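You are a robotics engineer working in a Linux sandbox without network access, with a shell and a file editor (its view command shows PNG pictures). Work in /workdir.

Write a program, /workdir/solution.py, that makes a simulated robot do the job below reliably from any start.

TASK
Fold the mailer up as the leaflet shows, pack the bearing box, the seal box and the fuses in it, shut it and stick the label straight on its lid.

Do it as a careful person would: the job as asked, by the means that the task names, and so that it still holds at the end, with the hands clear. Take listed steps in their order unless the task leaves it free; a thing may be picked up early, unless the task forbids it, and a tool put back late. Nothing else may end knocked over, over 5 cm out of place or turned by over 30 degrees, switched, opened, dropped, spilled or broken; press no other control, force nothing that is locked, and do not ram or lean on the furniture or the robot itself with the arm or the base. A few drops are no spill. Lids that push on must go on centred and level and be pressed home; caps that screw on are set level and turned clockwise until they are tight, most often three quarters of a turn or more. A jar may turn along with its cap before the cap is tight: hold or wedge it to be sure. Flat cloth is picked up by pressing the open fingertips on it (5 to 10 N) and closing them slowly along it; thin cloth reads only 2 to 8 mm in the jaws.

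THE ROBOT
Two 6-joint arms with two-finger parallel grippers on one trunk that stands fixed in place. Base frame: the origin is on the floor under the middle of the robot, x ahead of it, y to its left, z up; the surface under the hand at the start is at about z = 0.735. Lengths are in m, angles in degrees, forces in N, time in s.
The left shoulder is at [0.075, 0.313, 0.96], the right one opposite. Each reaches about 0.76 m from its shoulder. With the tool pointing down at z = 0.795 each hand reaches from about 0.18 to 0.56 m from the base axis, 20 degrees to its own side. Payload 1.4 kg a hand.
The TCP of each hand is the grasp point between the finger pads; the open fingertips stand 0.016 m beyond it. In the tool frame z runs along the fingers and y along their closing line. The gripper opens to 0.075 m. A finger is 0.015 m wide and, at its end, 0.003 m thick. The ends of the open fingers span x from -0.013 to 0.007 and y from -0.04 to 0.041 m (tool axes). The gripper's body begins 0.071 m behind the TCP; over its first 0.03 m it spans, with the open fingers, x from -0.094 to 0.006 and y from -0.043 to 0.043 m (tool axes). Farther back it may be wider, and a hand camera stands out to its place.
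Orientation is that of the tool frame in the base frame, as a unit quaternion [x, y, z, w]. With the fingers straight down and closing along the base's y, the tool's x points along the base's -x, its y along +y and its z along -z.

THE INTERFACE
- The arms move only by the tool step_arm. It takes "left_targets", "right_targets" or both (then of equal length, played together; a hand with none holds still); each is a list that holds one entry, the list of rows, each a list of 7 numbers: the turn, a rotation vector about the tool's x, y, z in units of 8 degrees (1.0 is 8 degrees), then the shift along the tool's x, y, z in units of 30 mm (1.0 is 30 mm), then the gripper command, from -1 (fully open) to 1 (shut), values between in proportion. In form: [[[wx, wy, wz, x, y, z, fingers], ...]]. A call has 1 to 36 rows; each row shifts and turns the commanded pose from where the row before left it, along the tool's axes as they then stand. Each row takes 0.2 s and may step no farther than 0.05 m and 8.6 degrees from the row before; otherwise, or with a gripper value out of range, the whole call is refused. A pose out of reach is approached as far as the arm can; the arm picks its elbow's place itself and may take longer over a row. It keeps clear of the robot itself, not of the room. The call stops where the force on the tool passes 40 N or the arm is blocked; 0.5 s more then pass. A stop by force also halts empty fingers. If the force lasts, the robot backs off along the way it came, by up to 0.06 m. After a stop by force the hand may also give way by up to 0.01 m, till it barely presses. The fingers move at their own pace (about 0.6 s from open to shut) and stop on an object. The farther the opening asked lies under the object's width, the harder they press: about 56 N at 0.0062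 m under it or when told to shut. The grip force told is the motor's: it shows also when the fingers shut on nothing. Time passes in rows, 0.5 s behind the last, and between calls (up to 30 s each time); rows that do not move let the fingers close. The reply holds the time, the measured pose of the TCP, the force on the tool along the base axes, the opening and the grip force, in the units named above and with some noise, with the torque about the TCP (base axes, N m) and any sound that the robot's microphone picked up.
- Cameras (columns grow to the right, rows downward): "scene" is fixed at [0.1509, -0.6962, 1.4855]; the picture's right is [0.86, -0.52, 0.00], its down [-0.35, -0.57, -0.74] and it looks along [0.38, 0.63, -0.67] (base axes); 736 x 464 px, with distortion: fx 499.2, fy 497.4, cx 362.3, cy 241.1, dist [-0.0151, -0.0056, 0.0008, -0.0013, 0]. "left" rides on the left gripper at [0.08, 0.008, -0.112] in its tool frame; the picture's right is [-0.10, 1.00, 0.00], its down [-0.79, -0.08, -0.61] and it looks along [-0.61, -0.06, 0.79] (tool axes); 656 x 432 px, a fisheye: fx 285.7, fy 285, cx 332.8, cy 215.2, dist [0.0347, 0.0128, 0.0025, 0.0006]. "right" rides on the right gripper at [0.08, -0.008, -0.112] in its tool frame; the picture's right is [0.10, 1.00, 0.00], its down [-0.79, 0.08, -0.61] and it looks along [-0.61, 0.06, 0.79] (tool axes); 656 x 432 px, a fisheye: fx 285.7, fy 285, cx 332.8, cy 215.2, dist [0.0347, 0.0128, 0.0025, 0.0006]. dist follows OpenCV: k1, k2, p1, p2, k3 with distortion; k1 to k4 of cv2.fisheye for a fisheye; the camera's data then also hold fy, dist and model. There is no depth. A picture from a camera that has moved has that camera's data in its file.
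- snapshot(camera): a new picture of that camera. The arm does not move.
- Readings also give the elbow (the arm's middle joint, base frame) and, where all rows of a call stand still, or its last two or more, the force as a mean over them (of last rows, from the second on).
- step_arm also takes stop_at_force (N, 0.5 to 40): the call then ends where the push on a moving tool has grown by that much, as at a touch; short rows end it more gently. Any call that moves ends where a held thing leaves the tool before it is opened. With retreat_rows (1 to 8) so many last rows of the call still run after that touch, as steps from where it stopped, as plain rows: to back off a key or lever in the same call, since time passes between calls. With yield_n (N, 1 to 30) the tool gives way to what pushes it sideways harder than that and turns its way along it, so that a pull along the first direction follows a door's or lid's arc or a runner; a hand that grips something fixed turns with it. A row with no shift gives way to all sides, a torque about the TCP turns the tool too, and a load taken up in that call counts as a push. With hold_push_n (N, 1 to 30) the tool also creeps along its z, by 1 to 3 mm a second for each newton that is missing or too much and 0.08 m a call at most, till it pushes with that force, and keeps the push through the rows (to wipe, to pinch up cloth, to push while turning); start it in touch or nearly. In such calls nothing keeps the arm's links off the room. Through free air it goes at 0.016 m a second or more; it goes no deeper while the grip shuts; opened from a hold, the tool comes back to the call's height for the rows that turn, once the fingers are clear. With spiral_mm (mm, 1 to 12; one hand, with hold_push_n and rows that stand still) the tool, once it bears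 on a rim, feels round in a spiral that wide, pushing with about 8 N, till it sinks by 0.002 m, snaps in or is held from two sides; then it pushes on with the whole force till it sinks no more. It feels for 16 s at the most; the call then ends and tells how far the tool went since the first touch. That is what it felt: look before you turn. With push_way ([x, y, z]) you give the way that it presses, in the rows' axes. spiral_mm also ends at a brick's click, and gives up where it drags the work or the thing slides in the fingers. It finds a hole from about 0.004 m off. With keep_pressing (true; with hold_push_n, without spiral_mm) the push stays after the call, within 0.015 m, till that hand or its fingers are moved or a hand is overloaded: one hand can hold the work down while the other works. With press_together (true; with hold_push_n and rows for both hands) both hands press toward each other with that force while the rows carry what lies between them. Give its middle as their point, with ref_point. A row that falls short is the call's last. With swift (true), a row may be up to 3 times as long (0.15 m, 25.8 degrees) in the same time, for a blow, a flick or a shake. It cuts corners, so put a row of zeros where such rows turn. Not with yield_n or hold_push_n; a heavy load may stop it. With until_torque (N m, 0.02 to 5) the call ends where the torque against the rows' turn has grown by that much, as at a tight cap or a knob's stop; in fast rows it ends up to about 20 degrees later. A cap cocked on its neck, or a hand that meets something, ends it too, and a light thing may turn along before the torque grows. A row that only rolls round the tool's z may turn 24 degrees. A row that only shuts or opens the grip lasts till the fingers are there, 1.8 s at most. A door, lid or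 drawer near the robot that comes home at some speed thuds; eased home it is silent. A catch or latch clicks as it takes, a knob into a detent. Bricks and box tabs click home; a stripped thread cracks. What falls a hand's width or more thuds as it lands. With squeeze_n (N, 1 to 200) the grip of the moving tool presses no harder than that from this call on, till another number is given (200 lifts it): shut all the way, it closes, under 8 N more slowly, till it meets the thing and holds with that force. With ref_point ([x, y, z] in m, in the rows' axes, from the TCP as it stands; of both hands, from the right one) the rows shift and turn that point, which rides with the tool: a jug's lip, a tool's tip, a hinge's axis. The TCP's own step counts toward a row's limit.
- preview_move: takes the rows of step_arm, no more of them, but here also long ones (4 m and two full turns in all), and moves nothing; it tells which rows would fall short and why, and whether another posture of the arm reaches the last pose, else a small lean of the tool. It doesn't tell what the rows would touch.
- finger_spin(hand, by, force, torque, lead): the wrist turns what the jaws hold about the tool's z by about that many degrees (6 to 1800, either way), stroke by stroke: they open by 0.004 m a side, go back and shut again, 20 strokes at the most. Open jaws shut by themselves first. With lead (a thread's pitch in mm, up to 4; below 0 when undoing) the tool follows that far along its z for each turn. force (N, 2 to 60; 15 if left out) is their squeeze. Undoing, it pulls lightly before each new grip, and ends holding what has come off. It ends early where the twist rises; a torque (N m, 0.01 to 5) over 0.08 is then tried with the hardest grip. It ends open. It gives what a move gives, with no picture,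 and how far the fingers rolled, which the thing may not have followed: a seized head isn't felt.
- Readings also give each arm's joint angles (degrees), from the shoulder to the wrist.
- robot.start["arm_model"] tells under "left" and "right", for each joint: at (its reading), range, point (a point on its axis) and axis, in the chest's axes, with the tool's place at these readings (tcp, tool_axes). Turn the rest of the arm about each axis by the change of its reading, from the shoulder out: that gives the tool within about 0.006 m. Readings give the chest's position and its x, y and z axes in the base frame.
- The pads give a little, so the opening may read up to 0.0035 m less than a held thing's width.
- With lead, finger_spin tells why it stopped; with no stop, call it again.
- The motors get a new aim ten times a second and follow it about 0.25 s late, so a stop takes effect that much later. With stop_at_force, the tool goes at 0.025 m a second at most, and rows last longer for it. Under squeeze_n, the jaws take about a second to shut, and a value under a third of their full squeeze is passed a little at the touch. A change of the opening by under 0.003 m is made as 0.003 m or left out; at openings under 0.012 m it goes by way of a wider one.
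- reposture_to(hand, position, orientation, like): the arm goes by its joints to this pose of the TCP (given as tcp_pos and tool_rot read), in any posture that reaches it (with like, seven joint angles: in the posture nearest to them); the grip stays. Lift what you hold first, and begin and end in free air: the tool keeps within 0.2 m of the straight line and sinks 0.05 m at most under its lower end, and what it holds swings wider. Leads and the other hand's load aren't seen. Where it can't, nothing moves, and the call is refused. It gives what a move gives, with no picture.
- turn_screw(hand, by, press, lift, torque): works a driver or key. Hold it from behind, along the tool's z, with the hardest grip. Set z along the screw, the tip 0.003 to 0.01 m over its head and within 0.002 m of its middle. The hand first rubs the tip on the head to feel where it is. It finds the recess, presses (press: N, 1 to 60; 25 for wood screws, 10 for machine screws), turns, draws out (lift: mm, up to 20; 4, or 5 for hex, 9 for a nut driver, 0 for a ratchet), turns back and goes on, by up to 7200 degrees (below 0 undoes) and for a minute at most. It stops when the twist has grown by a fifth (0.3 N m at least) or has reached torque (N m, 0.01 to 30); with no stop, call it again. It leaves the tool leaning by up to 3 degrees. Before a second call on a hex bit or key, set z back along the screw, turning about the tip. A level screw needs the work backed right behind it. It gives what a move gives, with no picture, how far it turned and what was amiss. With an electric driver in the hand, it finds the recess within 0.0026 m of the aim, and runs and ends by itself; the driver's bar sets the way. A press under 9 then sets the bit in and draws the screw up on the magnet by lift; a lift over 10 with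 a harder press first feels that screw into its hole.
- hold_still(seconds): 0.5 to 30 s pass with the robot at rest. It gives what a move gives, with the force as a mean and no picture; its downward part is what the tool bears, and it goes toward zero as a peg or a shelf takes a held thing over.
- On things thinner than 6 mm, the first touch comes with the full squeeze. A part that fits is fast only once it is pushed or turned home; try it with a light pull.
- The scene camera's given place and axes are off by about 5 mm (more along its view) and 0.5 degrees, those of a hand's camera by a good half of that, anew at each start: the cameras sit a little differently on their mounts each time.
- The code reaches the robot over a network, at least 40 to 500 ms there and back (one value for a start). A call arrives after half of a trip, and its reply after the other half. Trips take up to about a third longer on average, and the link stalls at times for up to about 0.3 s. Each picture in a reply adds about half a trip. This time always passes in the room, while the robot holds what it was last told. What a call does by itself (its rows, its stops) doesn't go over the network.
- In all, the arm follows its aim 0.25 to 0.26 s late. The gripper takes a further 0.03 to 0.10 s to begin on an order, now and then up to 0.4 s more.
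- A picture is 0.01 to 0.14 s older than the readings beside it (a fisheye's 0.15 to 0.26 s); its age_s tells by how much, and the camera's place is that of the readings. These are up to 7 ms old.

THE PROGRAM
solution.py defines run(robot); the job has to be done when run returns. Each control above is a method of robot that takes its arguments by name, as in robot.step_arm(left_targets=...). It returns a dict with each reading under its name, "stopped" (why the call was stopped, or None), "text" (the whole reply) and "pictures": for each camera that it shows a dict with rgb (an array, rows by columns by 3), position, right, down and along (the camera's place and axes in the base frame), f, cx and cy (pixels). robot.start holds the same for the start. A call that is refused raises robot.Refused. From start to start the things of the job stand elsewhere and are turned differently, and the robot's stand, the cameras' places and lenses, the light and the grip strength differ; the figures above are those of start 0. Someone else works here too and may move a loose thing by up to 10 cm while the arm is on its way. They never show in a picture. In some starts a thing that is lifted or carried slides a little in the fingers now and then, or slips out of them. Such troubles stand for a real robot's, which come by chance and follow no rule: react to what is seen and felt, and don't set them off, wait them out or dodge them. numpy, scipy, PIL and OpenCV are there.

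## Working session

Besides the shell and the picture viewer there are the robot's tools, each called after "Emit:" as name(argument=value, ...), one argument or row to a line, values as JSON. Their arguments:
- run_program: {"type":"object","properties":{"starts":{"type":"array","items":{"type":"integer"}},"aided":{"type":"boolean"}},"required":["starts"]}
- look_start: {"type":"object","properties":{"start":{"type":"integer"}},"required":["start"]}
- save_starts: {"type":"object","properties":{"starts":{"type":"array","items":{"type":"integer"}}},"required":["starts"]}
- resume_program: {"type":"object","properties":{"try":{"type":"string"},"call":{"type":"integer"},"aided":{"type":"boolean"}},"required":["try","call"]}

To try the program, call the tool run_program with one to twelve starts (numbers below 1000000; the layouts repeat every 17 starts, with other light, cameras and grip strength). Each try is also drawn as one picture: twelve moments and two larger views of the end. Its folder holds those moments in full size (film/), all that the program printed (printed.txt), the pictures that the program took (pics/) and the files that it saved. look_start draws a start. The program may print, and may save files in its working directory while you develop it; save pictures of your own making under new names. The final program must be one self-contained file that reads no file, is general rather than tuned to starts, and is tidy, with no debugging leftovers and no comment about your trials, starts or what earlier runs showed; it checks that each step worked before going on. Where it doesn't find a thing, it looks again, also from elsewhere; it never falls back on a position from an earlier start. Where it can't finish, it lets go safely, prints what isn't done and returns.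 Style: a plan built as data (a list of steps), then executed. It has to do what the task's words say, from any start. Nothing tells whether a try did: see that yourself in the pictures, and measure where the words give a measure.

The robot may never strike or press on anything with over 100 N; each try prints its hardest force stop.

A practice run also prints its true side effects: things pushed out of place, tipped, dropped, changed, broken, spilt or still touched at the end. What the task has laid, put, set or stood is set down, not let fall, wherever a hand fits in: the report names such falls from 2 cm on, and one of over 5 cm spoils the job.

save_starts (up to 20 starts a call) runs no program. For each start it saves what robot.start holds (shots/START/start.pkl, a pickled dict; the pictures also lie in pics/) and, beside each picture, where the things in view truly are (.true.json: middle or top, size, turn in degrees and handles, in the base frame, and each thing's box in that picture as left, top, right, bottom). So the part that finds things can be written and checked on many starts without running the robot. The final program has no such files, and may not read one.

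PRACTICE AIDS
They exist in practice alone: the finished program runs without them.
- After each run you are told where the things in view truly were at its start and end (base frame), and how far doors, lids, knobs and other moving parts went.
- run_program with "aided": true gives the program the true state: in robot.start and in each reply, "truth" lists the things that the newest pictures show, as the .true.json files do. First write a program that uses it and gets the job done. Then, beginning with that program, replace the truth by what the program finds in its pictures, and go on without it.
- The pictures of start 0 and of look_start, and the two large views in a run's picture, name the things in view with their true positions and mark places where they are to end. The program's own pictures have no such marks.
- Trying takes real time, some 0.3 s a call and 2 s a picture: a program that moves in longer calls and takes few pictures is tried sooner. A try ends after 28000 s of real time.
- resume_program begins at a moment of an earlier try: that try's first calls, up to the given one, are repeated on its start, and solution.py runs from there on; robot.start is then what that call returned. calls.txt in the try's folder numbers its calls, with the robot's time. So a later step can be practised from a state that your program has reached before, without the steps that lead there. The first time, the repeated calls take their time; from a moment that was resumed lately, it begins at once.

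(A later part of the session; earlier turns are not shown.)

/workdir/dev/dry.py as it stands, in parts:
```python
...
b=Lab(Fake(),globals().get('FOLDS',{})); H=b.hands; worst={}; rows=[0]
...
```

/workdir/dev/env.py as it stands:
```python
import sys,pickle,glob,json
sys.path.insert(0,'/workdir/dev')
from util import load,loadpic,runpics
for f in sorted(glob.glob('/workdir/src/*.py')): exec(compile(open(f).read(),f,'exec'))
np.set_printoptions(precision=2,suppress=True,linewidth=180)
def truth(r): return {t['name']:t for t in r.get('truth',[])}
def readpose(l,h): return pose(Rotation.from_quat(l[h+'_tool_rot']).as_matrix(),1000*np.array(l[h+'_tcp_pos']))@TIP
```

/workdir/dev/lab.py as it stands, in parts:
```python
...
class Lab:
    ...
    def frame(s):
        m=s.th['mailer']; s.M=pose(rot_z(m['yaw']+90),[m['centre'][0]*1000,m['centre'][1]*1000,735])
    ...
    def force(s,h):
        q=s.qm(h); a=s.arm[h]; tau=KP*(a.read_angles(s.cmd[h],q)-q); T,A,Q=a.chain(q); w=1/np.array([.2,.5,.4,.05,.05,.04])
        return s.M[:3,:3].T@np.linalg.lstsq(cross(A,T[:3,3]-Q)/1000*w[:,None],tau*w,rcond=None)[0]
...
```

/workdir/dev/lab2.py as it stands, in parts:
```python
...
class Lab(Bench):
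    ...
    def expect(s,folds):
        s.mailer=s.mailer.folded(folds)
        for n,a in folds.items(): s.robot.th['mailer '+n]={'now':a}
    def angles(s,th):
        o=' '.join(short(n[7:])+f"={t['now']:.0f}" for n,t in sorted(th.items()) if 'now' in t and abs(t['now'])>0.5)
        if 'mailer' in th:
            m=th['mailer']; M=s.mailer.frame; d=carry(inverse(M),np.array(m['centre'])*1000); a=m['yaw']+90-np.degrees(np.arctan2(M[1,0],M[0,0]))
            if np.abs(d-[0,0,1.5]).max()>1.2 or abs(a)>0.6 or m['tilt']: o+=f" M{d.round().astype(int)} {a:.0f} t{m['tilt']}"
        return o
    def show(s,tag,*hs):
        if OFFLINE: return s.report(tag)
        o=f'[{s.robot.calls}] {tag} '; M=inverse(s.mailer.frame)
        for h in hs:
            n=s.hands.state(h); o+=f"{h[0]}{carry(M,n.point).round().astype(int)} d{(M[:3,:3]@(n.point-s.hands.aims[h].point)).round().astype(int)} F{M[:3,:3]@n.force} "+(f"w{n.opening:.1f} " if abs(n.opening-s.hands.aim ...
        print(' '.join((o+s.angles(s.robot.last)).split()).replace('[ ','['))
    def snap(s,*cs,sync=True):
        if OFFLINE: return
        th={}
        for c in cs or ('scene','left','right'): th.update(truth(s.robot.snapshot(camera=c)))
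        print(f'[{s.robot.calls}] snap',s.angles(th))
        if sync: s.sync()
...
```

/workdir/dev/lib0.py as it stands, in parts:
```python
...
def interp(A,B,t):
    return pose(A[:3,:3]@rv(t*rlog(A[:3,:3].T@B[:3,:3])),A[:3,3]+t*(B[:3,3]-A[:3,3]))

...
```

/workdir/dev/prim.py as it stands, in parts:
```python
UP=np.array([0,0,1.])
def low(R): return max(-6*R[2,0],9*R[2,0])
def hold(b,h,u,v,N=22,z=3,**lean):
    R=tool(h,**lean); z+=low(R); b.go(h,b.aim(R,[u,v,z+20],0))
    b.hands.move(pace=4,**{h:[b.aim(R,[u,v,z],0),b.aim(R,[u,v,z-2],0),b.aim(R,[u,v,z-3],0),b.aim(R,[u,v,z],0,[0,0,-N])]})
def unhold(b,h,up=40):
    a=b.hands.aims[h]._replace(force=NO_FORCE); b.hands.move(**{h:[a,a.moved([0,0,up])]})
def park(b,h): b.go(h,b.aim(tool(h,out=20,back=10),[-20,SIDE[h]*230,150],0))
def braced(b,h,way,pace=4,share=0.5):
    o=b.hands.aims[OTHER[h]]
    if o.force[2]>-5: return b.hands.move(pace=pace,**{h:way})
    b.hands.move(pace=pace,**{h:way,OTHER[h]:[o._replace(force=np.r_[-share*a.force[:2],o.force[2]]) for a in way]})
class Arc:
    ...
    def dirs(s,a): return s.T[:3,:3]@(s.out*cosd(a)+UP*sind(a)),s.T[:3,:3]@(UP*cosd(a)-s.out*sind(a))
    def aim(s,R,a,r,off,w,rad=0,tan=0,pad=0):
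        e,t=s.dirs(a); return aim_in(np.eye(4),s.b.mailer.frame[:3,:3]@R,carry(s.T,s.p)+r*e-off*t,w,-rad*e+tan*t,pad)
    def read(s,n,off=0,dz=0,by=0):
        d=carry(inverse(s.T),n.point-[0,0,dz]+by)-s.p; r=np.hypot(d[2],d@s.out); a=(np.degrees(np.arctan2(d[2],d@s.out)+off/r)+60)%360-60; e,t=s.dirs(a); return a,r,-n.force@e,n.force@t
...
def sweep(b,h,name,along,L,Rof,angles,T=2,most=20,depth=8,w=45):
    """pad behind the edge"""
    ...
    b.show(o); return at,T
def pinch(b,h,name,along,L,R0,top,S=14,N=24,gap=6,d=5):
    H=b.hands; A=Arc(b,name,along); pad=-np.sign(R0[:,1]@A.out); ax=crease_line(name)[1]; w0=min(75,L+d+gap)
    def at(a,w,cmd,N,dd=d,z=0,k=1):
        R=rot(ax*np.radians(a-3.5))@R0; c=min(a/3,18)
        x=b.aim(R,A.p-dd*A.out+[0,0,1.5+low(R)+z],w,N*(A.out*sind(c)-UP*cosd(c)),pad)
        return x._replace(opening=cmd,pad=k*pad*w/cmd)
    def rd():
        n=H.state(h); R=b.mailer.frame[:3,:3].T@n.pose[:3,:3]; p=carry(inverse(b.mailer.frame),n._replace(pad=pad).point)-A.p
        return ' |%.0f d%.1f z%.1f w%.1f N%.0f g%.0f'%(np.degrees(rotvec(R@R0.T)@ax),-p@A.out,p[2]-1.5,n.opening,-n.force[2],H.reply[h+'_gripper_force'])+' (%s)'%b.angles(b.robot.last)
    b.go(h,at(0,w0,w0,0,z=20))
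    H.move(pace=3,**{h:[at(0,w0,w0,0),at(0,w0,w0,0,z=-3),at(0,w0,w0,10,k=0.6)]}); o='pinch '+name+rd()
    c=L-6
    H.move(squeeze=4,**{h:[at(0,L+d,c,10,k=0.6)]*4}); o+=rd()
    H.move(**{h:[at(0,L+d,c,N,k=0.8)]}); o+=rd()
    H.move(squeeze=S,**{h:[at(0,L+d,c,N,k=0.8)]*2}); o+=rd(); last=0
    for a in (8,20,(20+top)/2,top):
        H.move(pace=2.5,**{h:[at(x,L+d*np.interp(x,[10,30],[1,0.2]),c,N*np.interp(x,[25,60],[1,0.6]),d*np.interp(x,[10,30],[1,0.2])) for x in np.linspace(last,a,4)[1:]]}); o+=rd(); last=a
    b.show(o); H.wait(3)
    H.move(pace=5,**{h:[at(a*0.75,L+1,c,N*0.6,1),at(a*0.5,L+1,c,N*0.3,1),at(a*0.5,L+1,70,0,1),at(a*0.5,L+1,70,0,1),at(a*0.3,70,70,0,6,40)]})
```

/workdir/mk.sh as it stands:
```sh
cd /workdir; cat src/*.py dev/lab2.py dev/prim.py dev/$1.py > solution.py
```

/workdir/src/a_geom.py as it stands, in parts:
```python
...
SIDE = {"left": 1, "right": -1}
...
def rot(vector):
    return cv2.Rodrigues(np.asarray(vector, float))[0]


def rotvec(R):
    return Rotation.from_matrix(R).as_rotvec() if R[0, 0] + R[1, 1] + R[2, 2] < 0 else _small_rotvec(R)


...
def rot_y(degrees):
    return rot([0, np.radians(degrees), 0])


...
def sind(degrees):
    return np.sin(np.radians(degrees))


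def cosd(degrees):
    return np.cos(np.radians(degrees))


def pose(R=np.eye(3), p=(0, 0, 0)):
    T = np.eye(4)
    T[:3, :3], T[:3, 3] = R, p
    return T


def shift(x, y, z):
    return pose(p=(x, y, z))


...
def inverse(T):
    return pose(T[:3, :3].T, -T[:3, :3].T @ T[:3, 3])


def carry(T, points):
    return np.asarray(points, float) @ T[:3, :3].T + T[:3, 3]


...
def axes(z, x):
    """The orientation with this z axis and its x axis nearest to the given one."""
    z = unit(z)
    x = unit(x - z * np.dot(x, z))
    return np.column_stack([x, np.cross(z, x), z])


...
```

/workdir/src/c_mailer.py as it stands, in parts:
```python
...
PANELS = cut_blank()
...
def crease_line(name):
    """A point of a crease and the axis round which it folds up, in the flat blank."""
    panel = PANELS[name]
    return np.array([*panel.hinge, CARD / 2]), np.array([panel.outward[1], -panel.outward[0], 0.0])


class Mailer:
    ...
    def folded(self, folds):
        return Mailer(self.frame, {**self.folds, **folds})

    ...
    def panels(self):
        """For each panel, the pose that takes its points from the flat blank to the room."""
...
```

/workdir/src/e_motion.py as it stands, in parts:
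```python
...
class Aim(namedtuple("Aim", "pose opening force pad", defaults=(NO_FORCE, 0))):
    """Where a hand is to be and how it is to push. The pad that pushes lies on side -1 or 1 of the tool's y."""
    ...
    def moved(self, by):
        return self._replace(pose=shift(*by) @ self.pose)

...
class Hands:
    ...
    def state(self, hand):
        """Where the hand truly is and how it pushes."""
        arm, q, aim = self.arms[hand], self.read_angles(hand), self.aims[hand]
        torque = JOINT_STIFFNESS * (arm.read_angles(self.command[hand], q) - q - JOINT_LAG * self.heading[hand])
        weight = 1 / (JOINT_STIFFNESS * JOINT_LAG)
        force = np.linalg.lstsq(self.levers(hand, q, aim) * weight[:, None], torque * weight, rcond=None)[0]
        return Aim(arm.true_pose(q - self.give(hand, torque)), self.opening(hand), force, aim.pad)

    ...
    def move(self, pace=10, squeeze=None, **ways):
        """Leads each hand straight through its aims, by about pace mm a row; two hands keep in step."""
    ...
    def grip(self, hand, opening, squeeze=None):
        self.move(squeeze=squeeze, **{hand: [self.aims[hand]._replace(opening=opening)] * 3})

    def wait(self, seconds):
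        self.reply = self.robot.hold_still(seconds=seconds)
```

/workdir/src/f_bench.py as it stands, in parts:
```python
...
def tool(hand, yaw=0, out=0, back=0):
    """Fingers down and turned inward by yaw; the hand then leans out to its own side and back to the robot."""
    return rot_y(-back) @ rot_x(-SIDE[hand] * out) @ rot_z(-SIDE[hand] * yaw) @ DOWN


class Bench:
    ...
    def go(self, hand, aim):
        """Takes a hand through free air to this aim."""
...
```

Emit:
run_program(
  starts=[0],
  aided=true,
)

```text
start 0: the program ran to its end; ended at 87 s after 38 calls; force stops 0; side effects: none; picture: runs/024_start0/film.png
truly, at the start (base frame, m): mailer middle [0.364, -0.08, 0.736], turned -92.0 degrees; bearing box middle [0.63, 0.273, 0.753], turned 65.0 degrees; mailer inside top [0.368, -0.08, 0.738], turned -92.0 degrees; seal box middle [0.562, 0.324, 0.758], turned 54.0 degrees; fuses middle [0.493, 0.375, 0.755], turned 64.0 degrees; label middle [0.409, -0.417, 0.81], turned -79.0 degrees; mailer front wall middle [0.279, -0.077, 0.736], turned to 0.0 degrees (shut 90.0, open 0.0); mailer right front ear middle [0.276, -0.192, 0.736], turned to -0.0 degrees (shut 90.0, open 0.0); mailer right outer wall middle [0.36, -0.202, 0.736], turned to -0.0 degrees (shut 90.0, open 0.0); mailer right wall top middle [0.358, -0.235, 0.736], turned to 0.0 degrees (shut 90.0, open 0.0); mailer back wall middle [0.449, -0.083, 0.736], turned to -0.0 degrees (shut 90.0, open 0.0); mailer right inner wall middle [0.357, -0.267, 0.736], turned to 0.0 degrees (shut 90.0, open 0.0); mailer right back ear middle [0.444, -0.198, 0.736], turned to 0.0 degrees (shut 90.0, open 0.0); mailer left front ear middle [0.283, 0.038, 0.736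], turned to -0.0 degrees (shut 90.0, open 0.0); mailer left outer wall middle [0.368, 0.042, 0.736], turned to -0.0 degrees (shut 90.0, open 0.0); mailer left wall top middle [0.369, 0.075, 0.736], turned to 0.0 degrees (shut 90.0, open 0.0)
truly, at the end (base frame, m): mailer middle [0.364, -0.082, 0.737], turned -92.0 degrees; bearing box middle [0.63, 0.273, 0.753], turned 65.0 degrees; mailer inside top [0.368, -0.082, 0.738], turned -92.0 degrees; seal box middle [0.562, 0.324, 0.758], turned 54.0 degrees; fuses middle [0.493, 0.375, 0.755], turned 64.0 degrees; label middle [0.409, -0.417, 0.81], turned -79.0 degrees; mailer left inner wall middle [0.37, 0.103, 0.745], turned to 17.3 degrees (shut 90.0, open 0.0); mailer left wall top middle [0.369, 0.073, 0.737], turned to -0.6 degrees (shut 90.0, open 0.0); mailer left outer wall middle [0.368, 0.04, 0.737], turned to 0.0 degrees (shut 90.0, open 0.0); mailer left front ear middle [0.285, 0.035, 0.746], turned to 0.0 degrees (shut 90.0, open 0.0); mailer left back ear middle [0.452, 0.03, 0.737], turned to 1.0 degrees (shut 90.0, open 0.0); mailer right inner wall middle [0.358, -0.269, 0.737], turned to -0.0 degrees (shut 90.0, open 0.0); mailer right wall top middle [0.359, -0.237, 0.737], turned to -0.0 degrees (shut 90.0, open 0.0); mailer left lid wing middle [0.538, 0.015, 0.737], turned to 0.1 degrees (shut 90.0, open 0.0); mailer right outer wall middle [0.36, -0.205, 0.737], turned to 0.0 degrees (shut 90.0, open 0.0); mailer right front ear middle [0.278, -0.194, 0.746], turned to 0.0 degrees (shut 90.0, open 0.0)
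truly, parts that move: mailer front wall turns from 90 (shut) to 0 (open) degrees: 0 at the start, 0 to 40.7 on the way, 19 at the end; mailer right front ear turns from 90 (shut) to 0 (open) degrees: -0 at the start, -0 to -0 on the way, 0 at the end; mailer right outer wall turns from 90 (shut) to 0 (open) degrees: -0 at the start, -0 to 0.1 on the way, 0 at the end; mailer right wall top turns from 90 (shut) to 0 (open) degrees: 0 at the start, 0 to 0 on the way, -0 at the end; mailer back wall turns from 90 (shut) to 0 (open) degrees: -0 at the start, -0.1 to 7.5 on the way, 0.1 at the end; mailer right inner wall turns from 90 (shut) to 0 (open) degrees: 0 at the start, 0 to 0 on the way, -0 at the end; mailer right back ear turns from 90 (shut) to 0 (open) degrees: 0 at the start, 0 to 0 on the way, 0 at the end; mailer left front ear turns from 90 (shut) to 0 (open) degrees: -0 at the start, -0 to -0 on the way, 0 at the end
[9] pinch front wall |-3 d3.2 z0.6 w68.8 N11 g0 () |-2 d-3.3 z-0.2 w55.8 N11 g9 ( M[-2 0 2] 0 t0) |-2 d-5.6 z-0.3 w55.4 N26 g7 ( M[-2 0 2] 0 t0) |-2 d-4.9 z0.2 w55.1 N27 g14 ( M[-2 0 2] 0 t0) |5 d-3.5 z0.5 w55.1 N25 g14 (fw=7 M[-2 0 2] 0 t0) |17 d-3.2 z1.0 w55.1 N24 g14 (fw=19 M[-2 0 1] 0 t0) |28 d-3.9 z1.6 w54.7 N22 g12 (fw=30 M[-2 0 1] 0 t0) |39 d-3.0 z1.7 w54.7 N19 g11 (fw=41 M[-2 0 1] 0 t0) fw=41 M[-2 0 1] 0 t0
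[12] snap fw=19
[22] pinch back wall |-3 d5.5 z0.4 w67.0 N8 g0 () |-3 d-1.0 z-0.6 w55.8 N9 g4 () |-2 d-0.3 z-1.8 w55.8 N22 g4 () |-2 d-0.6 z-1.7 w55.4 N21 g15 () |5 d1.2 z-1.8 w55.1 N23 g13 (bw=8 lbe=1) |17 d-0.8 z-0.9 w49.0 N22 g0 (lbe=1 M[2 0 2] 0 t0) |35 d-0.5 z0.1 w48.6 N19 g0 (fw=19 lbe=1 M[2 0 2] 0 t0) |54 d0.2 z0.7 w48.6 N13 g0 (fw=19 lbe=1) fw=19 lbe=1
[25] snap lbe=1
[34] pinch left inner wall |-3 d3.8 z0.3 w67.0 N10 g0 (lbe=1) |-2 d-0.7 z-0.4 w57.2 N11 g16 (lbe=1 M[0 2 2] 0 t0) |-2 d-3.5 z-2.1 w54.0 N24 g4 (lbe=1 liw=1) |-2 d-4.2 z-2.2 w53.6 N24 g14 (lbe=1 liw=1 lwt=-1) |5 d-2.1 z-1.3 w53.3 N24 g12 (fw=19 lbe=1 liw=8 lwt=-1) |16 d-3.3 z-0.9 w52.9 N23 g12 (fw=19 lbe=1 liw=18) |26 d-2.4 z-0.7 w52.9 N20 g11 (fw=19 lbe=1 liw=28 lwt=1) |37 d-2.4 z0.2 w52.6 N19 g9 (fw=19 lbe=1 liw=38 lwt=1) fw=19 lbe=1 liw=38 lwt=1
[38] snap lbe=1 liw=17 lwt=-1 M[ 0 -2  2] 0 t0
```

```bash
cd /workdir
cat > dev/e9.py <<'E'
def front(b):
    H=b.hands; h='right'; o='left'; W='front wall'; V=-45
    pinch(b,h,W,V,58.2,tool(h,yaw=90),44); b.expect({W:20}); b.snap(h)
    Rof=lambda a:tool(h,yaw=90,out=np.interp(a,[30,90],[15,30]),back=np.interp(a,[40,100],[12,0]))
    H.move(**{h:b.aim(Rof(20),[-120,V,40],40,pad=np.sign(-Rof(0)[0,1]))})
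    hold(b,o,u=12,v=40,out=25,back=-5,N=24)
    at,T=sweep(b,h,W,V,58.2,Rof,[20,35,60,90,120,140,155,155],T=5,w=40)
    b.snap('scene',sync=False); H.wait(4); b.show('waited',h,o)
    braced(b,h,[at(140,T*.7),at(120,T*.4),at(100,0),at(80,0),at(80,0).moved([0,0,30])],8); b.expect({W:92}); unhold(b,o); b.snap()
def back(b):
    H=b.hands; h='left'; o='right'; W='back wall'; s=SIDE[h]
    park(b,o)
    pinch(b,h,W,s*103,56,tool(h,yaw=90),50,S=24); b.expect({W:25}); b.snap(h)
    R=tool(o,yaw=90,out=25); p=np.array([0,-s*188,3+low(R)]); b.go(o,b.aim(R,p+20*UP,70)); H.move(pace=4,**{o:[b.aim(R,p,70),b.aim(R,p-3*UP,70),b.aim(R,p,70,[0,0,-24])]})
    A=Arc(b,W,s*131)
    def at(a,T,off=1.5):
        R=tool(h,yaw=np.interp(a,[25,90,150],[-50,0,45]),out=np.interp(a,[25,90,150],[58,55,45]),back=5); x=A.aim(R,a,128,off,0,0,T)
        return x._replace(pose=x.pose@shift(-6,0,20)).moved(A.dirs(a)[1]*min(0,-20*x.pose[:3,2]@A.dirs(a)[1]))
    a0=b.mailer.folds[W]; b.go(h,at(a0,0,8).moved(-35*at(a0,0).pose[:3,2])); H.move(pace=6,**{h:at(a0,0,8)}); T=2; last=a0; out='back'
    for a in (45,65,90,115,135,150,150):
        braced(b,h,[at(x,T) for x in np.linspace(last,a,5)[1:]],7); last=a; n=H.state(h); d=n.point-H.aims[h].point; e,t=A.dirs(a)
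        T=np.clip(n.force@t,1,6); out+=f' |{a}: t{d@t:.0f} r{d@e:.0f} v{d[1]:.0f} T{n.force@t:.1f} '+b.angles(b.robot.last)
    b.show(out,o); b.snap('scene',sync=False); H.wait(4)
    braced(b,h,[at(140,T*.8),at(130,T*.6),at(120,T*.4),at(110,T*.2),at(100,0),at(90,0),at(78,0),at(78,0).moved([0,s*40,20])],10); b.expect({W:90}); unhold(b,o); b.snap()
def exp(b):
    front(b); back(b); b.hands.wait(30); b.snap(); b.show('end')
E
python3 dev/dry.py e9 | sed 's/|.*[)T]//'; sh mk.sh e9
```

```text
pinch front wall  r:J4=6
sweep 5.0 cmd=8
waited 
pinch back wall  
back 2.0  l:table=2 l:llw=2 r:feeder=-7
end r:feeder=-5 r:rlw=-3
time 128.4
```

```bash
cd /workdir && sed -i "s/h='left'; o='right'; W='back wall'/h='right'; o='left'; W='back wall'/" dev/e9.py && python3 dev/dry.py e9 | sed 's/|.*[)T]//'; sh mk.sh e9
```

```text
pinch front wall  r:J4=6
sweep 5.0 cmd=8
waited 
pinch back wall  
back 2.0  r:table=1 r:feeder=5 r:rlw=3 r:J4=8
end l:llw=-3
time 125.8
```

Emit:
run_program(
  starts=[0],
  aided=true,
)

```text
start 0: the program ran to its end; ended at 104 s after 48 calls; force stops 0; side effects: pk mailer left inner is still touched; picture: runs/025_start0/film.png
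truly, at the start (base frame, m): mailer middle [0.364, -0.08, 0.736], turned -92.0 degrees; bearing box middle [0.63, 0.273, 0.753], turned 65.0 degrees; mailer inside top [0.368, -0.08, 0.738], turned -92.0 degrees; seal box middle [0.562, 0.324, 0.758], turned 54.0 degrees; fuses middle [0.493, 0.375, 0.755], turned 64.0 degrees; label middle [0.409, -0.417, 0.81], turned -79.0 degrees; mailer front wall middle [0.279, -0.077, 0.736], turned to 0.0 degrees (shut 90.0, open 0.0); mailer right front ear middle [0.276, -0.192, 0.736], turned to -0.0 degrees (shut 90.0, open 0.0); mailer right outer wall middle [0.36, -0.202, 0.736], turned to -0.0 degrees (shut 90.0, open 0.0); mailer right wall top middle [0.358, -0.235, 0.736], turned to 0.0 degrees (shut 90.0, open 0.0); mailer back wall middle [0.449, -0.083, 0.736], turned to -0.0 degrees (shut 90.0, open 0.0); mailer right inner wall middle [0.357, -0.267, 0.736], turned to 0.0 degrees (shut 90.0, open 0.0); mailer right back ear middle [0.444, -0.198, 0.736], turned to 0.0 degrees (shut 90.0, open 0.0); mailer left front ear middle [0.283, 0.038, 0.736], turned to -0.0 degrees (shut 90.0, open 0.0); mailer left outer wall middle [0.368, 0.042, 0.736], turned to -0.0 degrees (shut 90.0, open 0.0); mailer left wall top middle [0.369, 0.075, 0.736], turned to 0.0 degrees (shut 90.0, open 0.0)
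truly, at the end (base frame, m): mailer middle [0.361, -0.081, 0.737], turned -92.0 degrees; bearing box middle [0.63, 0.273, 0.753], turned 65.0 degrees; mailer inside top [0.365, -0.081, 0.738], turned -92.0 degrees; seal box middle [0.562, 0.324, 0.758], turned 54.0 degrees; label middle [0.409, -0.417, 0.81], turned -79.0 degrees; mailer left inner wall middle [0.367, 0.106, 0.736], turned to 0.1 degrees (shut 90.0, open 0.0); mailer left wall top middle [0.366, 0.074, 0.736], turned to -0.0 degrees (shut 90.0, open 0.0); mailer right back ear middle [0.441, -0.198, 0.737], turned to 0.4 degrees (shut 90.0, open 0.0); mailer left outer wall middle [0.365, 0.042, 0.736], turned to -0.0 degrees (shut 90.0, open 0.0); mailer right outer wall middle [0.357, -0.203, 0.737], turned to 0.0 degrees (shut 90.0, open 0.0); mailer right lid wing middle [0.528, -0.189, 0.738], turned to 0.0 degrees (shut 90.0, open 0.0); mailer right wall top middle [0.356, -0.235, 0.737], turned to 0.2 degrees (shut 90.0, open 0.0); mailer left back ear middle [0.449, 0.032, 0.737], turned to 0.0 degrees (shut 90.0, open 0.0); mailer left front ear middle [0.281, 0.037, 0.741], turned to 0.0 degrees (shut 90.0, open 0.0); mailer back wall middle [0.447, -0.083, 0.737], turned to 1.3 degrees (shut 90.0, open 0.0); mailer right inner wall middle [0.355, -0.267, 0.737], turned to -0.0 degrees (shut 90.0, open 0.0)
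truly, parts that move: mailer front wall turns from 90 (shut) to 0 (open) degrees: 0 at the start, 0 to 30.8 on the way, 8.6 at the end; mailer right front ear turns from 90 (shut) to 0 (open) degrees: -0 at the start, -0 to 0.2 on the way, 0.2 at the end; mailer right outer wall turns from 90 (shut) to 0 (open) degrees: -0 at the start, -0 to 0.7 on the way, 0 at the end; mailer right wall top turns from 90 (shut) to 0 (open) degrees: 0 at the start, 0 to 0.2 on the way, 0.2 at the end; mailer back wall turns from 90 (shut) to 0 (open) degrees: -0 at the start, -0.1 to 8 on the way, 1.3 at the end; mailer right inner wall turns from 90 (shut) to 0 (open) degrees: 0 at the start, 0 to 0 on the way, -0 at the end; mailer right back ear turns from 90 (shut) to 0 (open) degrees: 0 at the start, 0 to 0.5 on the way, 0.4 at the end; mailer left front ear turns from 90 (shut) to 0 (open) degrees: -0 at the start, -0 to -0 on the way, 0 at the end
[9] pinch front wall |-3 d4.1 z0.9 w68.8 N10 g0 () |-3 d-3.0 z-0.2 w56.2 N12 g15 ( M[-2 0 2] 0 t0) |-2 d-5.7 z0.2 w54.4 N26 g7 ( M[-2 0 2] 0 t0) |-2 d-5.6 z0.2 w54.4 N26 g7 ( M[-2 0 2] 0 t0) |5 d-3.9 z0.9 w54.4 N26 g7 (fw=8 M[-2 0 2] 0 t0) |17 d-3.6 z1.5 w54.4 N25 g7 (fw=19 M[-2 0 1] 0 t0) |29 d-3.9 z2.0 w54.4 N22 g6 (fw=31 M[-2 0 1] 0 t0) |41 d-4.5 z1.7 w52.6 N19 g0 (fw=8 M[-2 0 2] 0 t0) fw=8 M[-2 0 2] 0 t0
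[12] snap fw=8
[23] sweep |35:77 r52 R3 T0.4 (8) |60:68 r58 R1 T-0.1 (8) |90:96 r61 R1 T0.4 (8) |120:123 r60 R-1 T-0.6 (8) |140:144 r62 R0 T0.3 (8) |155:157 r62 R0 T0.9 (8) |155:157 r62 R0 T0.9 (8) fw=8
[24] snap fw=8
[25] waited r[-7 -46 26] d[4 -1 -1] F[-0.1 0.3 -1.1] w41.4 l[8 39 2] d[-4 -1 -2] F[-0.1 0.7 -23.3] fw=8
[30] snap fw=8
[40] pinch back wall |-3 d4.5 z1.6 w66.2 N11 g0 () |-2 d-2.7 z0.4 w54.7 N9 g4 () |-2 d-2.8 z1.0 w54.7 N23 g4 () |-2 d-3.3 z0.9 w53.6 N23 g21 () |6 d-2.7 z1.1 w53.3 N23 g20 (bw=8 row=1 M[0 0 3] 0 t1) |17 d-4.2 z1.3 w49.3 N23 g0 (bw=1 fw=9 l=-1) |32 d-4.3 z1.6 w49.0 N19 g0 (bw=1 fw=9 l=-1) |46 d-3.6 z1.8 w49.0 N14 g0 (bw=1 fw=9 l=-1) bw=1 fw=9 l=-1
[43] snap bw=1 l=-1
TROUBLE the right hand finds no way to its aim
[45] stop l[-3 189 3] d[-3 1 -2] F[-0.5 0.5 -22.8] r[51 -103 43] d[0 0 0] F[0.4 -0.2 -1.5] bw=1
[48] snap bw=1
```

```bash
cd /workdir && python3 - <<'E'
s=open('dev/prim.py').read()
a=s.index("def pinch")
s=s[:a]+'''def pinch(b,h,name,along,L,R0,top,S=16,N=24,gap=6,d=8):
    H=b.hands; A=Arc(b,name,along); pad=-np.sign(R0[:,1]@A.out); ax=crease_line(name)[1]; w0=min(75,L+d+gap); L=L*cosd(b.mailer.folds[name])
    def at(a,w,cmd,N,dd=-2,z=0,k=1):
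        R=rot(ax*np.radians(a-3.5))@R0; c=min(a/3,18)
        x=b.aim(R,A.p-dd*A.out+[0,0,1.5+low(R)+z],w,N*(A.out*sind(c)-UP*cosd(c)),pad)
        return x._replace(opening=cmd,pad=k*pad*w/cmd)
    def rd():
        n=H.state(h); R=b.mailer.frame[:3,:3].T@n.pose[:3,:3]; p=carry(inverse(b.mailer.frame),n._replace(pad=pad).point)-A.p
        return ' |%.0f d%.1f z%.1f w%.1f N%.0f g%.0f'%(np.degrees(rotvec(R@R0.T)@ax),-p@A.out,p[2]-1.5,n.opening,-n.force[2],H.reply[h+'_gripper_force'])+' (%s)'%b.angles(b.robot.last)
    b.go(h,at(0,w0,w0,0,d,z=35))
    H.move(pace=6,**{h:[at(0,w0,w0,0,d,6),at(0,w0,w0,0,d,3),at(0,w0,w0,0,d),at(0,w0,w0,0,d,-3),at(0,w0,w0,10,d,k=0.4)]}); o='pinch '+name
    H.move(squeeze=4,**{h:[at(0,L,L-5,10,0,k=0.4)]*3}); c=L-11
    H.move(squeeze=S,**{h:[at(0,L-2,L-5,N,k=0.6),at(0,L-2,c,N,k=0.6)]}); o+=rd()
    H.move(pace=7,**{h:[at(x,L-2,c,N*np.interp(x,[25,60],[1,0.6])) for x in np.linspace(0,top,1+int(top/5.8+1))[1:]]}); o+=rd(); a=top
    H.wait(2); b.show(o+rd())
    H.move(pace=6,**{h:[at(a*0.75,L-2,c,N*0.6),at(a*0.5,L-2,c,N*0.3),at(a*0.5,L+8,L+8,0,3),at(a*0.5,L+8,L+8,0,3),at(a*0.3,70,70,0,6,45)]})
'''
open('dev/prim.py','w').write(s)
s=open('dev/e9.py').read()
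s=s.replace("    pinch(b,h,W,s*103,56,tool(h,yaw=90),50,S=24); b.expect({W:25}); b.snap(h)","""    for k in range(3):
        if b.mailer.folds[W]<24: pinch(b,h,W,s*103,56,tool(h,yaw=90),50,S=18); b.expect({W:25}); b.snap(h,'scene')""")
open('dev/e9.py','w').write(s)
E
python3 dev/dry.py e9 | sed 's/|.*[)T]//'|tail -1; sh mk.sh e9
```

```text
time 111.0
```

Emit:
run_program(
  starts=[0],
  aided=true,
)

```text
start 0: the program ran to its end; ended at 76 s after 35 calls; force stops 0; side effects: none; picture: runs/026_start0/film.png
truly, at the start (base frame, m): mailer middle [0.364, -0.08, 0.736], turned -92.0 degrees; bearing box middle [0.63, 0.273, 0.753], turned 65.0 degrees; mailer inside top [0.368, -0.08, 0.738], turned -92.0 degrees; seal box middle [0.562, 0.324, 0.758], turned 54.0 degrees; fuses middle [0.493, 0.375, 0.755], turned 64.0 degrees; label middle [0.409, -0.417, 0.81], turned -79.0 degrees; mailer front wall middle [0.279, -0.077, 0.736], turned to 0.0 degrees (shut 90.0, open 0.0); mailer right front ear middle [0.276, -0.192, 0.736], turned to -0.0 degrees (shut 90.0, open 0.0); mailer right outer wall middle [0.36, -0.202, 0.736], turned to -0.0 degrees (shut 90.0, open 0.0); mailer right wall top middle [0.358, -0.235, 0.736], turned to 0.0 degrees (shut 90.0, open 0.0); mailer back wall middle [0.449, -0.083, 0.736], turned to -0.0 degrees (shut 90.0, open 0.0); mailer right inner wall middle [0.357, -0.267, 0.736], turned to 0.0 degrees (shut 90.0, open 0.0); mailer right back ear middle [0.444, -0.198, 0.736], turned to 0.0 degrees (shut 90.0, open 0.0); mailer left front ear middle [0.283, 0.038, 0.736], turned to -0.0 degrees (shut 90.0, open 0.0); mailer left outer wall middle [0.368, 0.042, 0.736], turned to -0.0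 degrees (shut 90.0, open 0.0); mailer left wall top middle [0.369, 0.075, 0.736], turned to 0.0 degrees (shut 90.0, open 0.0)
truly, at the end (base frame, m): mailer middle [0.369, -0.082, 0.753], turned -92.0 degrees; bearing box middle [0.63, 0.273, 0.753], turned 65.0 degrees; mailer inside top [0.373, -0.083, 0.753], turned -92.0 degrees; seal box middle [0.562, 0.324, 0.758], turned 54.0 degrees; fuses middle [0.493, 0.375, 0.755], turned 64.0 degrees; label middle [0.409, -0.417, 0.81], turned -79.0 degrees; mailer right back ear middle [0.447, -0.2, 0.737], turned to -0.1 degrees (shut 90.0, open 0.0); mailer right outer wall middle [0.365, -0.205, 0.753], turned to 0.0 degrees (shut 90.0, open 0.0); mailer right wall top middle [0.364, -0.237, 0.753], turned to 0.1 degrees (shut 90.0, open 0.0); mailer right inner wall middle [0.363, -0.269, 0.753], turned to 0.0 degrees (shut 90.0, open 0.0); mailer right lid wing middle [0.534, -0.191, 0.737], turned to -0.0 degrees (shut 90.0, open 0.0); mailer back wall middle [0.452, -0.085, 0.737], turned to 16.9 degrees (shut 90.0, open 0.0); mailer right front ear middle [0.307, -0.195, 0.797], turned to -12.4 degrees (shut 90.0, open 0.0); mailer lid middle [0.536, -0.087, 0.737], turned to -0.4 degrees (shut 90.0, open 0.0); mailer left inner wall middle [0.375, 0.104, 0.753], turned to -0.0 degrees (shut 90.0, open 0.0); mailer front wall middle [0.316, -0.081, 0.798], turned to 74.8 degrees (shut 90.0, open 0.0)
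truly, parts that move: mailer front wall turns from 90 (shut) to 0 (open) degrees: 0 at the start, 0 to 146.9 on the way, 74.8 at the end; mailer right front ear turns from 90 (shut) to 0 (open) degrees: -0 at the start, -27.9 to -0 on the way, -12.4 at the end; mailer right outer wall turns from 90 (shut) to 0 (open) degrees: -0 at the start, -0 to 0.1 on the way, 0 at the end; mailer right wall top turns from 90 (shut) to 0 (open) degrees: 0 at the start, 0 to 0.1 on the way, 0.1 at the end; mailer back wall turns from 90 (shut) to 0 (open) degrees: -0 at the start, -0.1 to 16.9 on the way, 16.9 at the end; mailer right inner wall turns from 90 (shut) to 0 (open) degrees: 0 at the start, 0 to 0 on the way, 0 at the end; mailer right back ear turns from 90 (shut) to 0 (open) degrees: 0 at the start, -0.1 to 0 on the way, -0.1 at the end; mailer left front ear turns from 90 (shut) to 0 (open) degrees: -0 at the start, -27.9 to -0 on the way, -12.4 at the end
[6] pinch front wall |-3 d-8.6 z0.4 w50.8 N25 g12 ( M[-2 0 2] 0 t0) |41 d-5.6 z4.8 w50.4 N19 g16 (fw=43 M[-2 0 1] 0 t0) |40 d-5.6 z4.8 w50.4 N19 g16 (fw=43 M[-2 0 1] 0 t0) fw=43 M[-2 0 1] 0 t0
[8] snap fw=16 M[ 1 -2  2] -1 t0
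[19] sweep |35:36 r59 R3 T3.4 (34) |60:56 r59 R-2 T5.1 (54) |90:98 r60 R-4 T3.0 (98) |120:121 r61 R1 T3.6 (119) |140:139 r62 R1 T4.6 (136) |155:146 r62 R3 T9.4 (143) |155:148 r63 R2 T12.8 (145) fw=145 lfe=-24 rfe=-24 M[0 0 1] 1 t0
[20] snap fw=146 lfe=-24 rfe=-24 M[0 0 1] 1 t0
[21] waited r[-11 -37 34] d[1 8 7] F[4.5 -0.4 -11.7] l[7 40 1] d[-5 0 -3] F[-1.9 1.2 -22.5] fw=147 lfe=-28 rfe=-28 M[0 0 1] 1 t0
[26] snap fw=75 lfe=-12 rfe=-12 M[0 0 2] 1 t0
   >> stopped in row 9 (right hand): the held thing left the tool; the commanded pose is now the measured one
TROUBLE stopped in row 9 (right hand): the held thing left the tool; the commanded pose is now the measured one
[32] stop l[-19 232 148] d[0 0 0] F[0.2 -0.6 -0.3] r[82 -105 23] d[0 0 0] F[0.7 -0.1 -0.9] bw=17 fw=75 lfe=-12 rfe=-12 M[4 0 18] 0 t17
[35] snap bw=17 fw=75 rfe=-12 M[ 4  0 18] 0 t17
```

View /workdir/runs/026_start0/film.png

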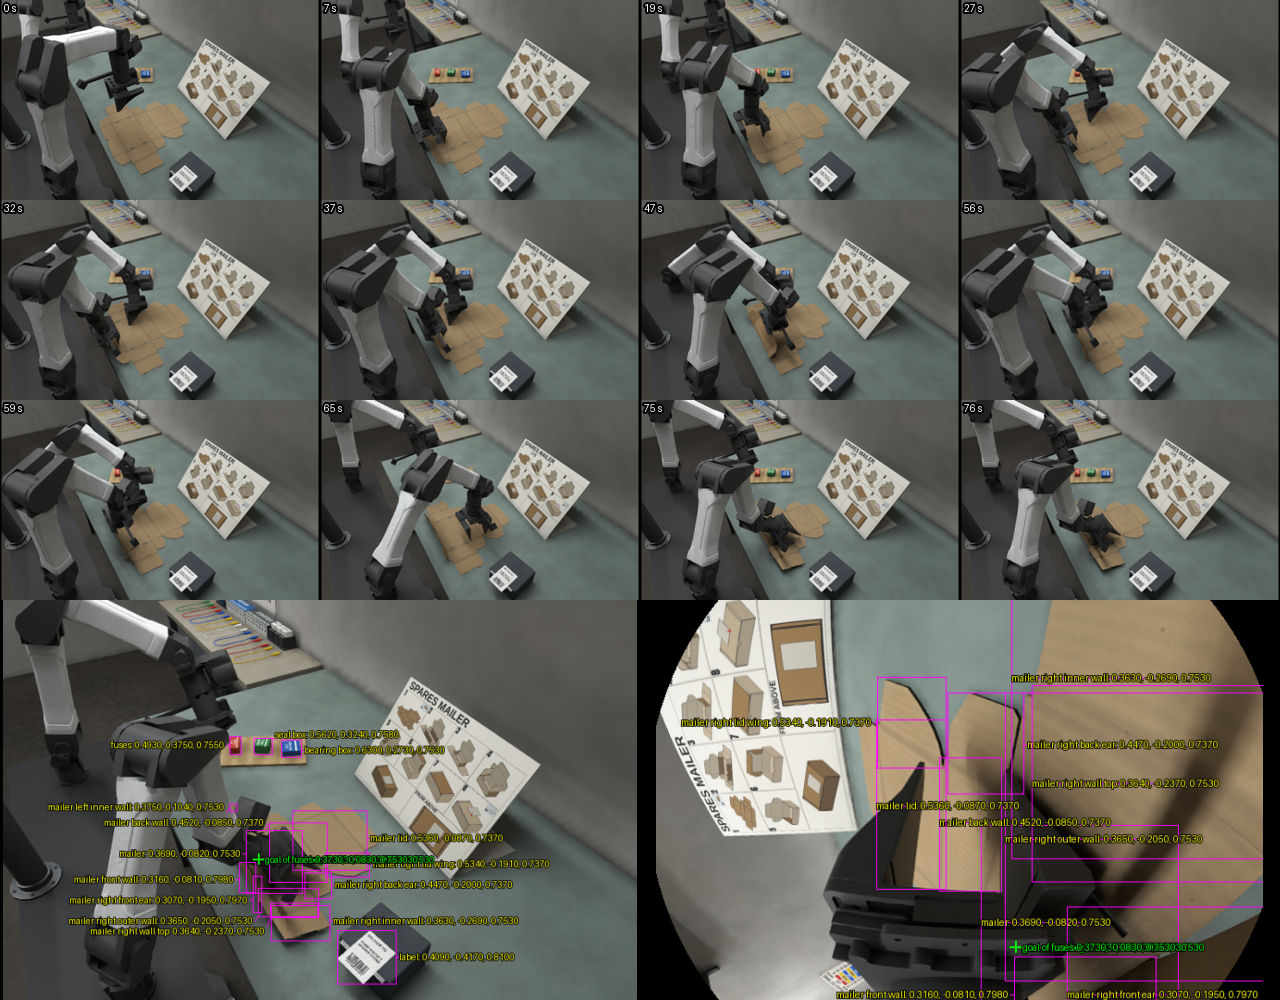

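```bash
cd /workdir
cat >> dev/prim.py <<'E'
def ear(b,h,name,top=155,wait=3,tilt=0):
    H=b.hands; p,ax=crease_line(name); s=SIDE[h]; k=np.sign(PANELS[name].corners[0][0]); wall=PANELS[name].parent
    G=pose(axes([-k,0,0],np.array([0,s*k,0.]))@rot_y(tilt),[k*(56.5+34),s*(89.85+30),1.5])
    def at(a,w,up=0): return Aim(b.mailer.folded({name:a}).panels[name]@G@shift(0,0,-up),w)
    a0=b.mailer.folds[name]; b.go(h,at(a0,24,35)); H.move(pace=6,**{h:at(a0,24)}); H.grip(h,0,20); b.show('ear gripped',h)
    H.move(pace=7,**{h:[at(a,0) for a in np.linspace(a0,top,1+int((top-a0)/5.8+1))[1:]]}); b.show('ear',h); H.wait(wait); rest=0.57*(top-10)
    H.move(pace=7,**{h:[at(a,0) for a in np.linspace(top,rest,13)[1:]]+[at(rest,20)]*3+[at(rest,20,40)]}); b.expect({name:rest})
def roll(b,h,U=-15):
    H=b.hands; s=SIDE[h]
    def at(v,z,out,w,fv,fz,pad=-1): return b.aim(tool(h,out=out,back=27),[U,s*v,z],w,[0,s*fv,fz],s*pad)
    b.go(h,at(228,30,35,0,0,0)); H.move(pace=5,**{h:at(222,6,35,0,0,0)})
    for row in ((206,6,35,0,-2,0),(192,35,35,0,-2,1),(165,65,30,0,-2,1),(128,85,20,0,-2,0),(92,92,10,30,-3,0),(66,86,0,60,-3,-2),(52,62,0,70,0,-4),(58,40,0,70,2,-3),(70,28,0,55,3,-2),(80,24,0,30,3,0),(90,22,0,0,0,0,0),(90,22,0,0,0,0,0)):
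        H.move(pace=4,squeeze=40,**{h:at(*row)}); b.show(str(row[:2]),h)
    b.snap(h,'scene',sync=False); H.grip(h,40); b.show('open',h); H.move(**{h:at(90,110,0,40,0,0,0)}); b.snap()
E
cat > dev/e11.py <<'E'
FOLDS={'front wall':75,'left front ear':-12,'right front ear':-12}
def exp(b):
    H=b.hands; h='left'; o='right'; park(b,o)
    pinch(b,h,'left inner wall',0,57.1,tool(h),44); b.expect({'left inner wall':17}); b.snap(h)
    hold(b,o,u=10,v=-60,out=15,back=0,N=22)
    ear(b,h,'left front ear',160,5); b.snap(h,'scene')
    roll(b,h)
E
python3 dev/dry.py e11 | sed 's/|.*[)T]//'; sh mk.sh e11
```

```text
pinch left inner wall  l:J4=6
TROUBLE the left hand finds no way to its aim [29, 6, 67, 41]
end 
time 24.6
```

```bash
cd /workdir && python3 - <<'E'
s=open('dev/prim.py').read()
s=s.replace("def at(a,w,up=0): return Aim(b.mailer.folded({name:a}).panels[name]@G@shift(0,0,-up),w)",
"""def P(a): return b.mailer.folded({name:a}).panels[name]@G
    def at(a,w,up=0): return Aim(pose(P(max(a,a1))[:3,:3],P(a)[:3,3])@shift(0,0,-up),w)
    a1=32 if k<0 else 10""")
s=s.replace("b.go(h,at(a0,24,35)); H.move(pace=6,**{h:at(a0,24)}); H.grip(h,0,20); b.show('ear gripped',h)","b.go(h,at(a0,50,35)); H.move(pace=5,squeeze=20,**{h:[at(a0,50),at(a1,14),at(a1,0),at(a1,0),at(a1,0)]}); a0=a1; b.show('ear gripped',h)")
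open('dev/prim.py','w').write(s)
E
python3 dev/dry.py e11 | sed 's/|.*[)T]//'; sh mk.sh e11
```

```text
pinch left inner wall  l:J4=6
ear gripped l:lfe=8
ear cmd=6 l:fw=6
(206, 6) cmd=5 l:fw=7 l:liw=8
(192, 35) l:liw=10
(165, 65) 
(128, 85) 
(92, 92) 
(66, 86) 
(52, 62) 
(58, 40) 
(70, 28) 
(80, 24) 
(90, 22) l:lfe=-6
(90, 22) l:lfe=-6
open 
time 78.0
```

Emit:
resume_program(
  try="026_start0",
  call=23,
  aided=true,
)

```text
start 0: the program ran to its end; ended at 150 s after 39 calls; force stops 0; side effects: pk mailer is still touched; picture: runs/027_start0/film.png
truly, at the start (base frame, m): mailer middle [0.364, -0.08, 0.736], turned -92.0 degrees; bearing box middle [0.63, 0.273, 0.753], turned 65.0 degrees; mailer inside top [0.368, -0.08, 0.738], turned -92.0 degrees; seal box middle [0.562, 0.324, 0.758], turned 54.0 degrees; fuses middle [0.493, 0.375, 0.755], turned 64.0 degrees; label middle [0.409, -0.417, 0.81], turned -79.0 degrees; mailer front wall middle [0.279, -0.077, 0.736], turned to 0.0 degrees (shut 90.0, open 0.0); mailer right front ear middle [0.276, -0.192, 0.736], turned to -0.0 degrees (shut 90.0, open 0.0); mailer right outer wall middle [0.36, -0.202, 0.736], turned to -0.0 degrees (shut 90.0, open 0.0); mailer right wall top middle [0.358, -0.235, 0.736], turned to 0.0 degrees (shut 90.0, open 0.0); mailer back wall middle [0.449, -0.083, 0.736], turned to -0.0 degrees (shut 90.0, open 0.0); mailer right inner wall middle [0.357, -0.267, 0.736], turned to 0.0 degrees (shut 90.0, open 0.0); mailer right back ear middle [0.444, -0.198, 0.736], turned to 0.0 degrees (shut 90.0, open 0.0); mailer left front ear middle [0.283, 0.038, 0.736], turned to -0.0 degrees (shut 90.0, open 0.0); mailer left outer wall middle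 [0.368, 0.042, 0.736], turned to -0.0 degrees (shut 90.0, open 0.0); mailer left wall top middle [0.369, 0.075, 0.736], turned to 0.0 degrees (shut 90.0, open 0.0)
truly, at the end (base frame, m): mailer middle [0.365, -0.082, 0.736], turned -92.0 degrees; bearing box middle [0.63, 0.273, 0.753], turned 65.0 degrees; mailer inside top [0.369, -0.083, 0.738], turned -92.0 degrees; seal box middle [0.562, 0.324, 0.758], turned 54.0 degrees; fuses middle [0.493, 0.375, 0.755], turned 64.0 degrees; label middle [0.409, -0.417, 0.81], turned -79.0 degrees; mailer left inner wall middle [0.37, 0.028, 0.807], turned to 70.8 degrees (shut 90.0, open 0.0); mailer right outer wall middle [0.36, -0.205, 0.737], turned to 0.1 degrees (shut 90.0, open 0.0); mailer left wall top middle [0.37, 0.048, 0.785], turned to 16.0 degrees (shut 90.0, open 0.0); mailer left front ear middle [0.331, 0.01, 0.769], turned to 86.5 degrees (shut 90.0, open 0.0); mailer right front ear middle [0.293, -0.194, 0.763], turned to -12.4 degrees (shut 90.0, open 0.0); mailer right back ear middle [0.444, -0.201, 0.737], turned to 0.0 degrees (shut 90.0, open 0.0); mailer front wall middle [0.303, -0.08, 0.765], turned to 78.6 degrees (shut 90.0, open 0.0); mailer right wall top middle [0.358, -0.237, 0.737], turned to -0.0 degrees (shut 90.0, open 0.0); mailer back wall middle [0.45, -0.086, 0.736], turned to 0.0 degrees (shut 90.0, open 0.0); mailer left outer wall middle [0.37, 0.029, 0.759], turned to 51.7 degrees (shut 90.0, open 0.0)
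truly, parts that move: mailer front wall turns from 90 (shut) to 0 (open) degrees: 0 at the start, 0 to 146.9 on the way, 78.6 at the end; mailer right front ear turns from 90 (shut) to 0 (open) degrees: -0 at the start, -27.9 to -0 on the way, -12.4 at the end; mailer right outer wall turns from 90 (shut) to 0 (open) degrees: -0 at the start, -0 to 0.1 on the way, 0.1 at the end; mailer right wall top turns from 90 (shut) to 0 (open) degrees: 0 at the start, 0 to 0 on the way, -0 at the end; mailer back wall turns from 90 (shut) to 0 (open) degrees: -0 at the start, -0.1 to -0 on the way, 0 at the end; mailer right inner wall turns from 90 (shut) to 0 (open) degrees: 0 at the start, 0 to 0 on the way, -0 at the end; mailer right back ear turns from 90 (shut) to 0 (open) degrees: 0 at the start, 0 to 0 on the way, 0 at the end; mailer left front ear turns from 90 (shut) to 0 (open) degrees: -0 at the start, -27.9 to 158.3 on the way, 86.5 at the end
[7] pinch left inner wall |-3 d-5.3 z-1.6 w52.9 N22 g11 (fw=75 lfe=-12 liw=1 lwt=-1 rfe=-12 M[0 2 2] -1 t0) |40 d-3.3 z0.5 w52.6 N17 g16 (fw=75 lfe=-12 liw=42 lwt=1 rfe=-12 M[0 2 2] -1 t0) |40 d-3.3 z0.5 w52.6 N17 g16 (fw=75 lfe=-12 liw=42 lwt=1 rfe=-12 M[0 2 2] -1 t0) fw=75 lfe=-12 liw=42 lwt=1 rfe=-12 M[0 2 2] -1 t0
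[9] snap fw=75 lfe=-12 liw=17 lwt=-1 rfe=-12
[13] ear gripped l[-51 114 41] d[-1 -1 2] F[0.4 0. -0.8] w2.5 fw=75 lfe=32 liw=17 lwt=-1 rfe=-12
[14] ear l[-55 63 39] d[1 2 2] F[0.3 -0.3 -0.7] w2.5 fw=74 lfe=158 lwt=-1 rfe=-12
[18] snap fw=74 lfe=87 lwt=-1 rfe=-12
[21] (206, 6) l[-13 213 6] d[2 7 0] F[0.5 -4.9 -2. ] fw=74 liw=15 lwt=-1 rfe=-12
[22] (192, 35) l[-12 193 39] d[3 1 4] F[0.7 -3.8 -0.9] fw=74 lfe=87 liw=40 low=1 lwt=10 rfe=-12
[23] (165, 65) l[-11 160 72] d[4 -5 7] F[0.7 -2.4 -1.3] fw=74 lfe=87 liw=49 low=23 lwt=12 rfe=-12
[24] (128, 85) l[-12 124 92] d[3 -4 7] F[0.1 -1.8 -1.1] fw=74 lfe=87 liw=54 low=46 lwt=12 rfe=-12
[25] (92, 92) l[-13 76 103] d[2 -16 11] F[-0. -0.9 -0.3] fw=74 lfe=87 liw=41 low=82 lwt=7 rfe=-12
[26] (66, 86) l[-14 49 94] d[1 -17 8] F[0.2 -1. -2.2] fw=74 lfe=100 liw=49 low=93 lwt=10 rfe=-12
[27] (52, 62) l[-16 52 61] d[-1 0 -1] F[-0.8 0.8 -2. ] fw=74 lfe=93 liw=95 low=86 lwt=12 rfe=-12
[28] (58, 40) l[-16 49 53] d[-1 -9 13] F[2.4 0.8 -8.4] fw=76 lfe=106 liw=103 low=91 lwt=9 rfe=-12
[29] (70, 28) l[-16 47 50] d[-1 -23 22] F[4.3 2.3 -10.5] fw=78 lfe=112 liw=105 low=94 lwt=8 rfe=-12
[30] (80, 24) l[-16 51 48] d[-1 -29 24] F[4.6 2.7 -9.3] w40.7 fw=77 lfe=107 liw=118 low=94 lwt=-3 rfe=-12
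[31] (90, 22) l[-12 83 38] d[3 -7 16] F[3. -1.1 -7.2] w24.5 fw=78 lfe=90 liw=128 low=90 lwt=19 rfe=-12
[32] (90, 22) l[-13 84 38] d[2 -6 16] F[3.5 -1.6 -8.6] w19.1 fw=78 lfe=90 liw=126 low=90 lwt=30 rfe=-12
[34] snap fw=78 lfe=90 liw=125 low=90 lwt=34 rfe=-12
[35] open l[-11 82 40] d[4 -8 18] F[3.6 -1.6 -9.2] fw=79 lfe=89 liw=112 low=88 lwt=25 rfe=-12
[39] snap fw=79 lfe=86 liw=71 low=52 lwt=16 rfe=-12
```

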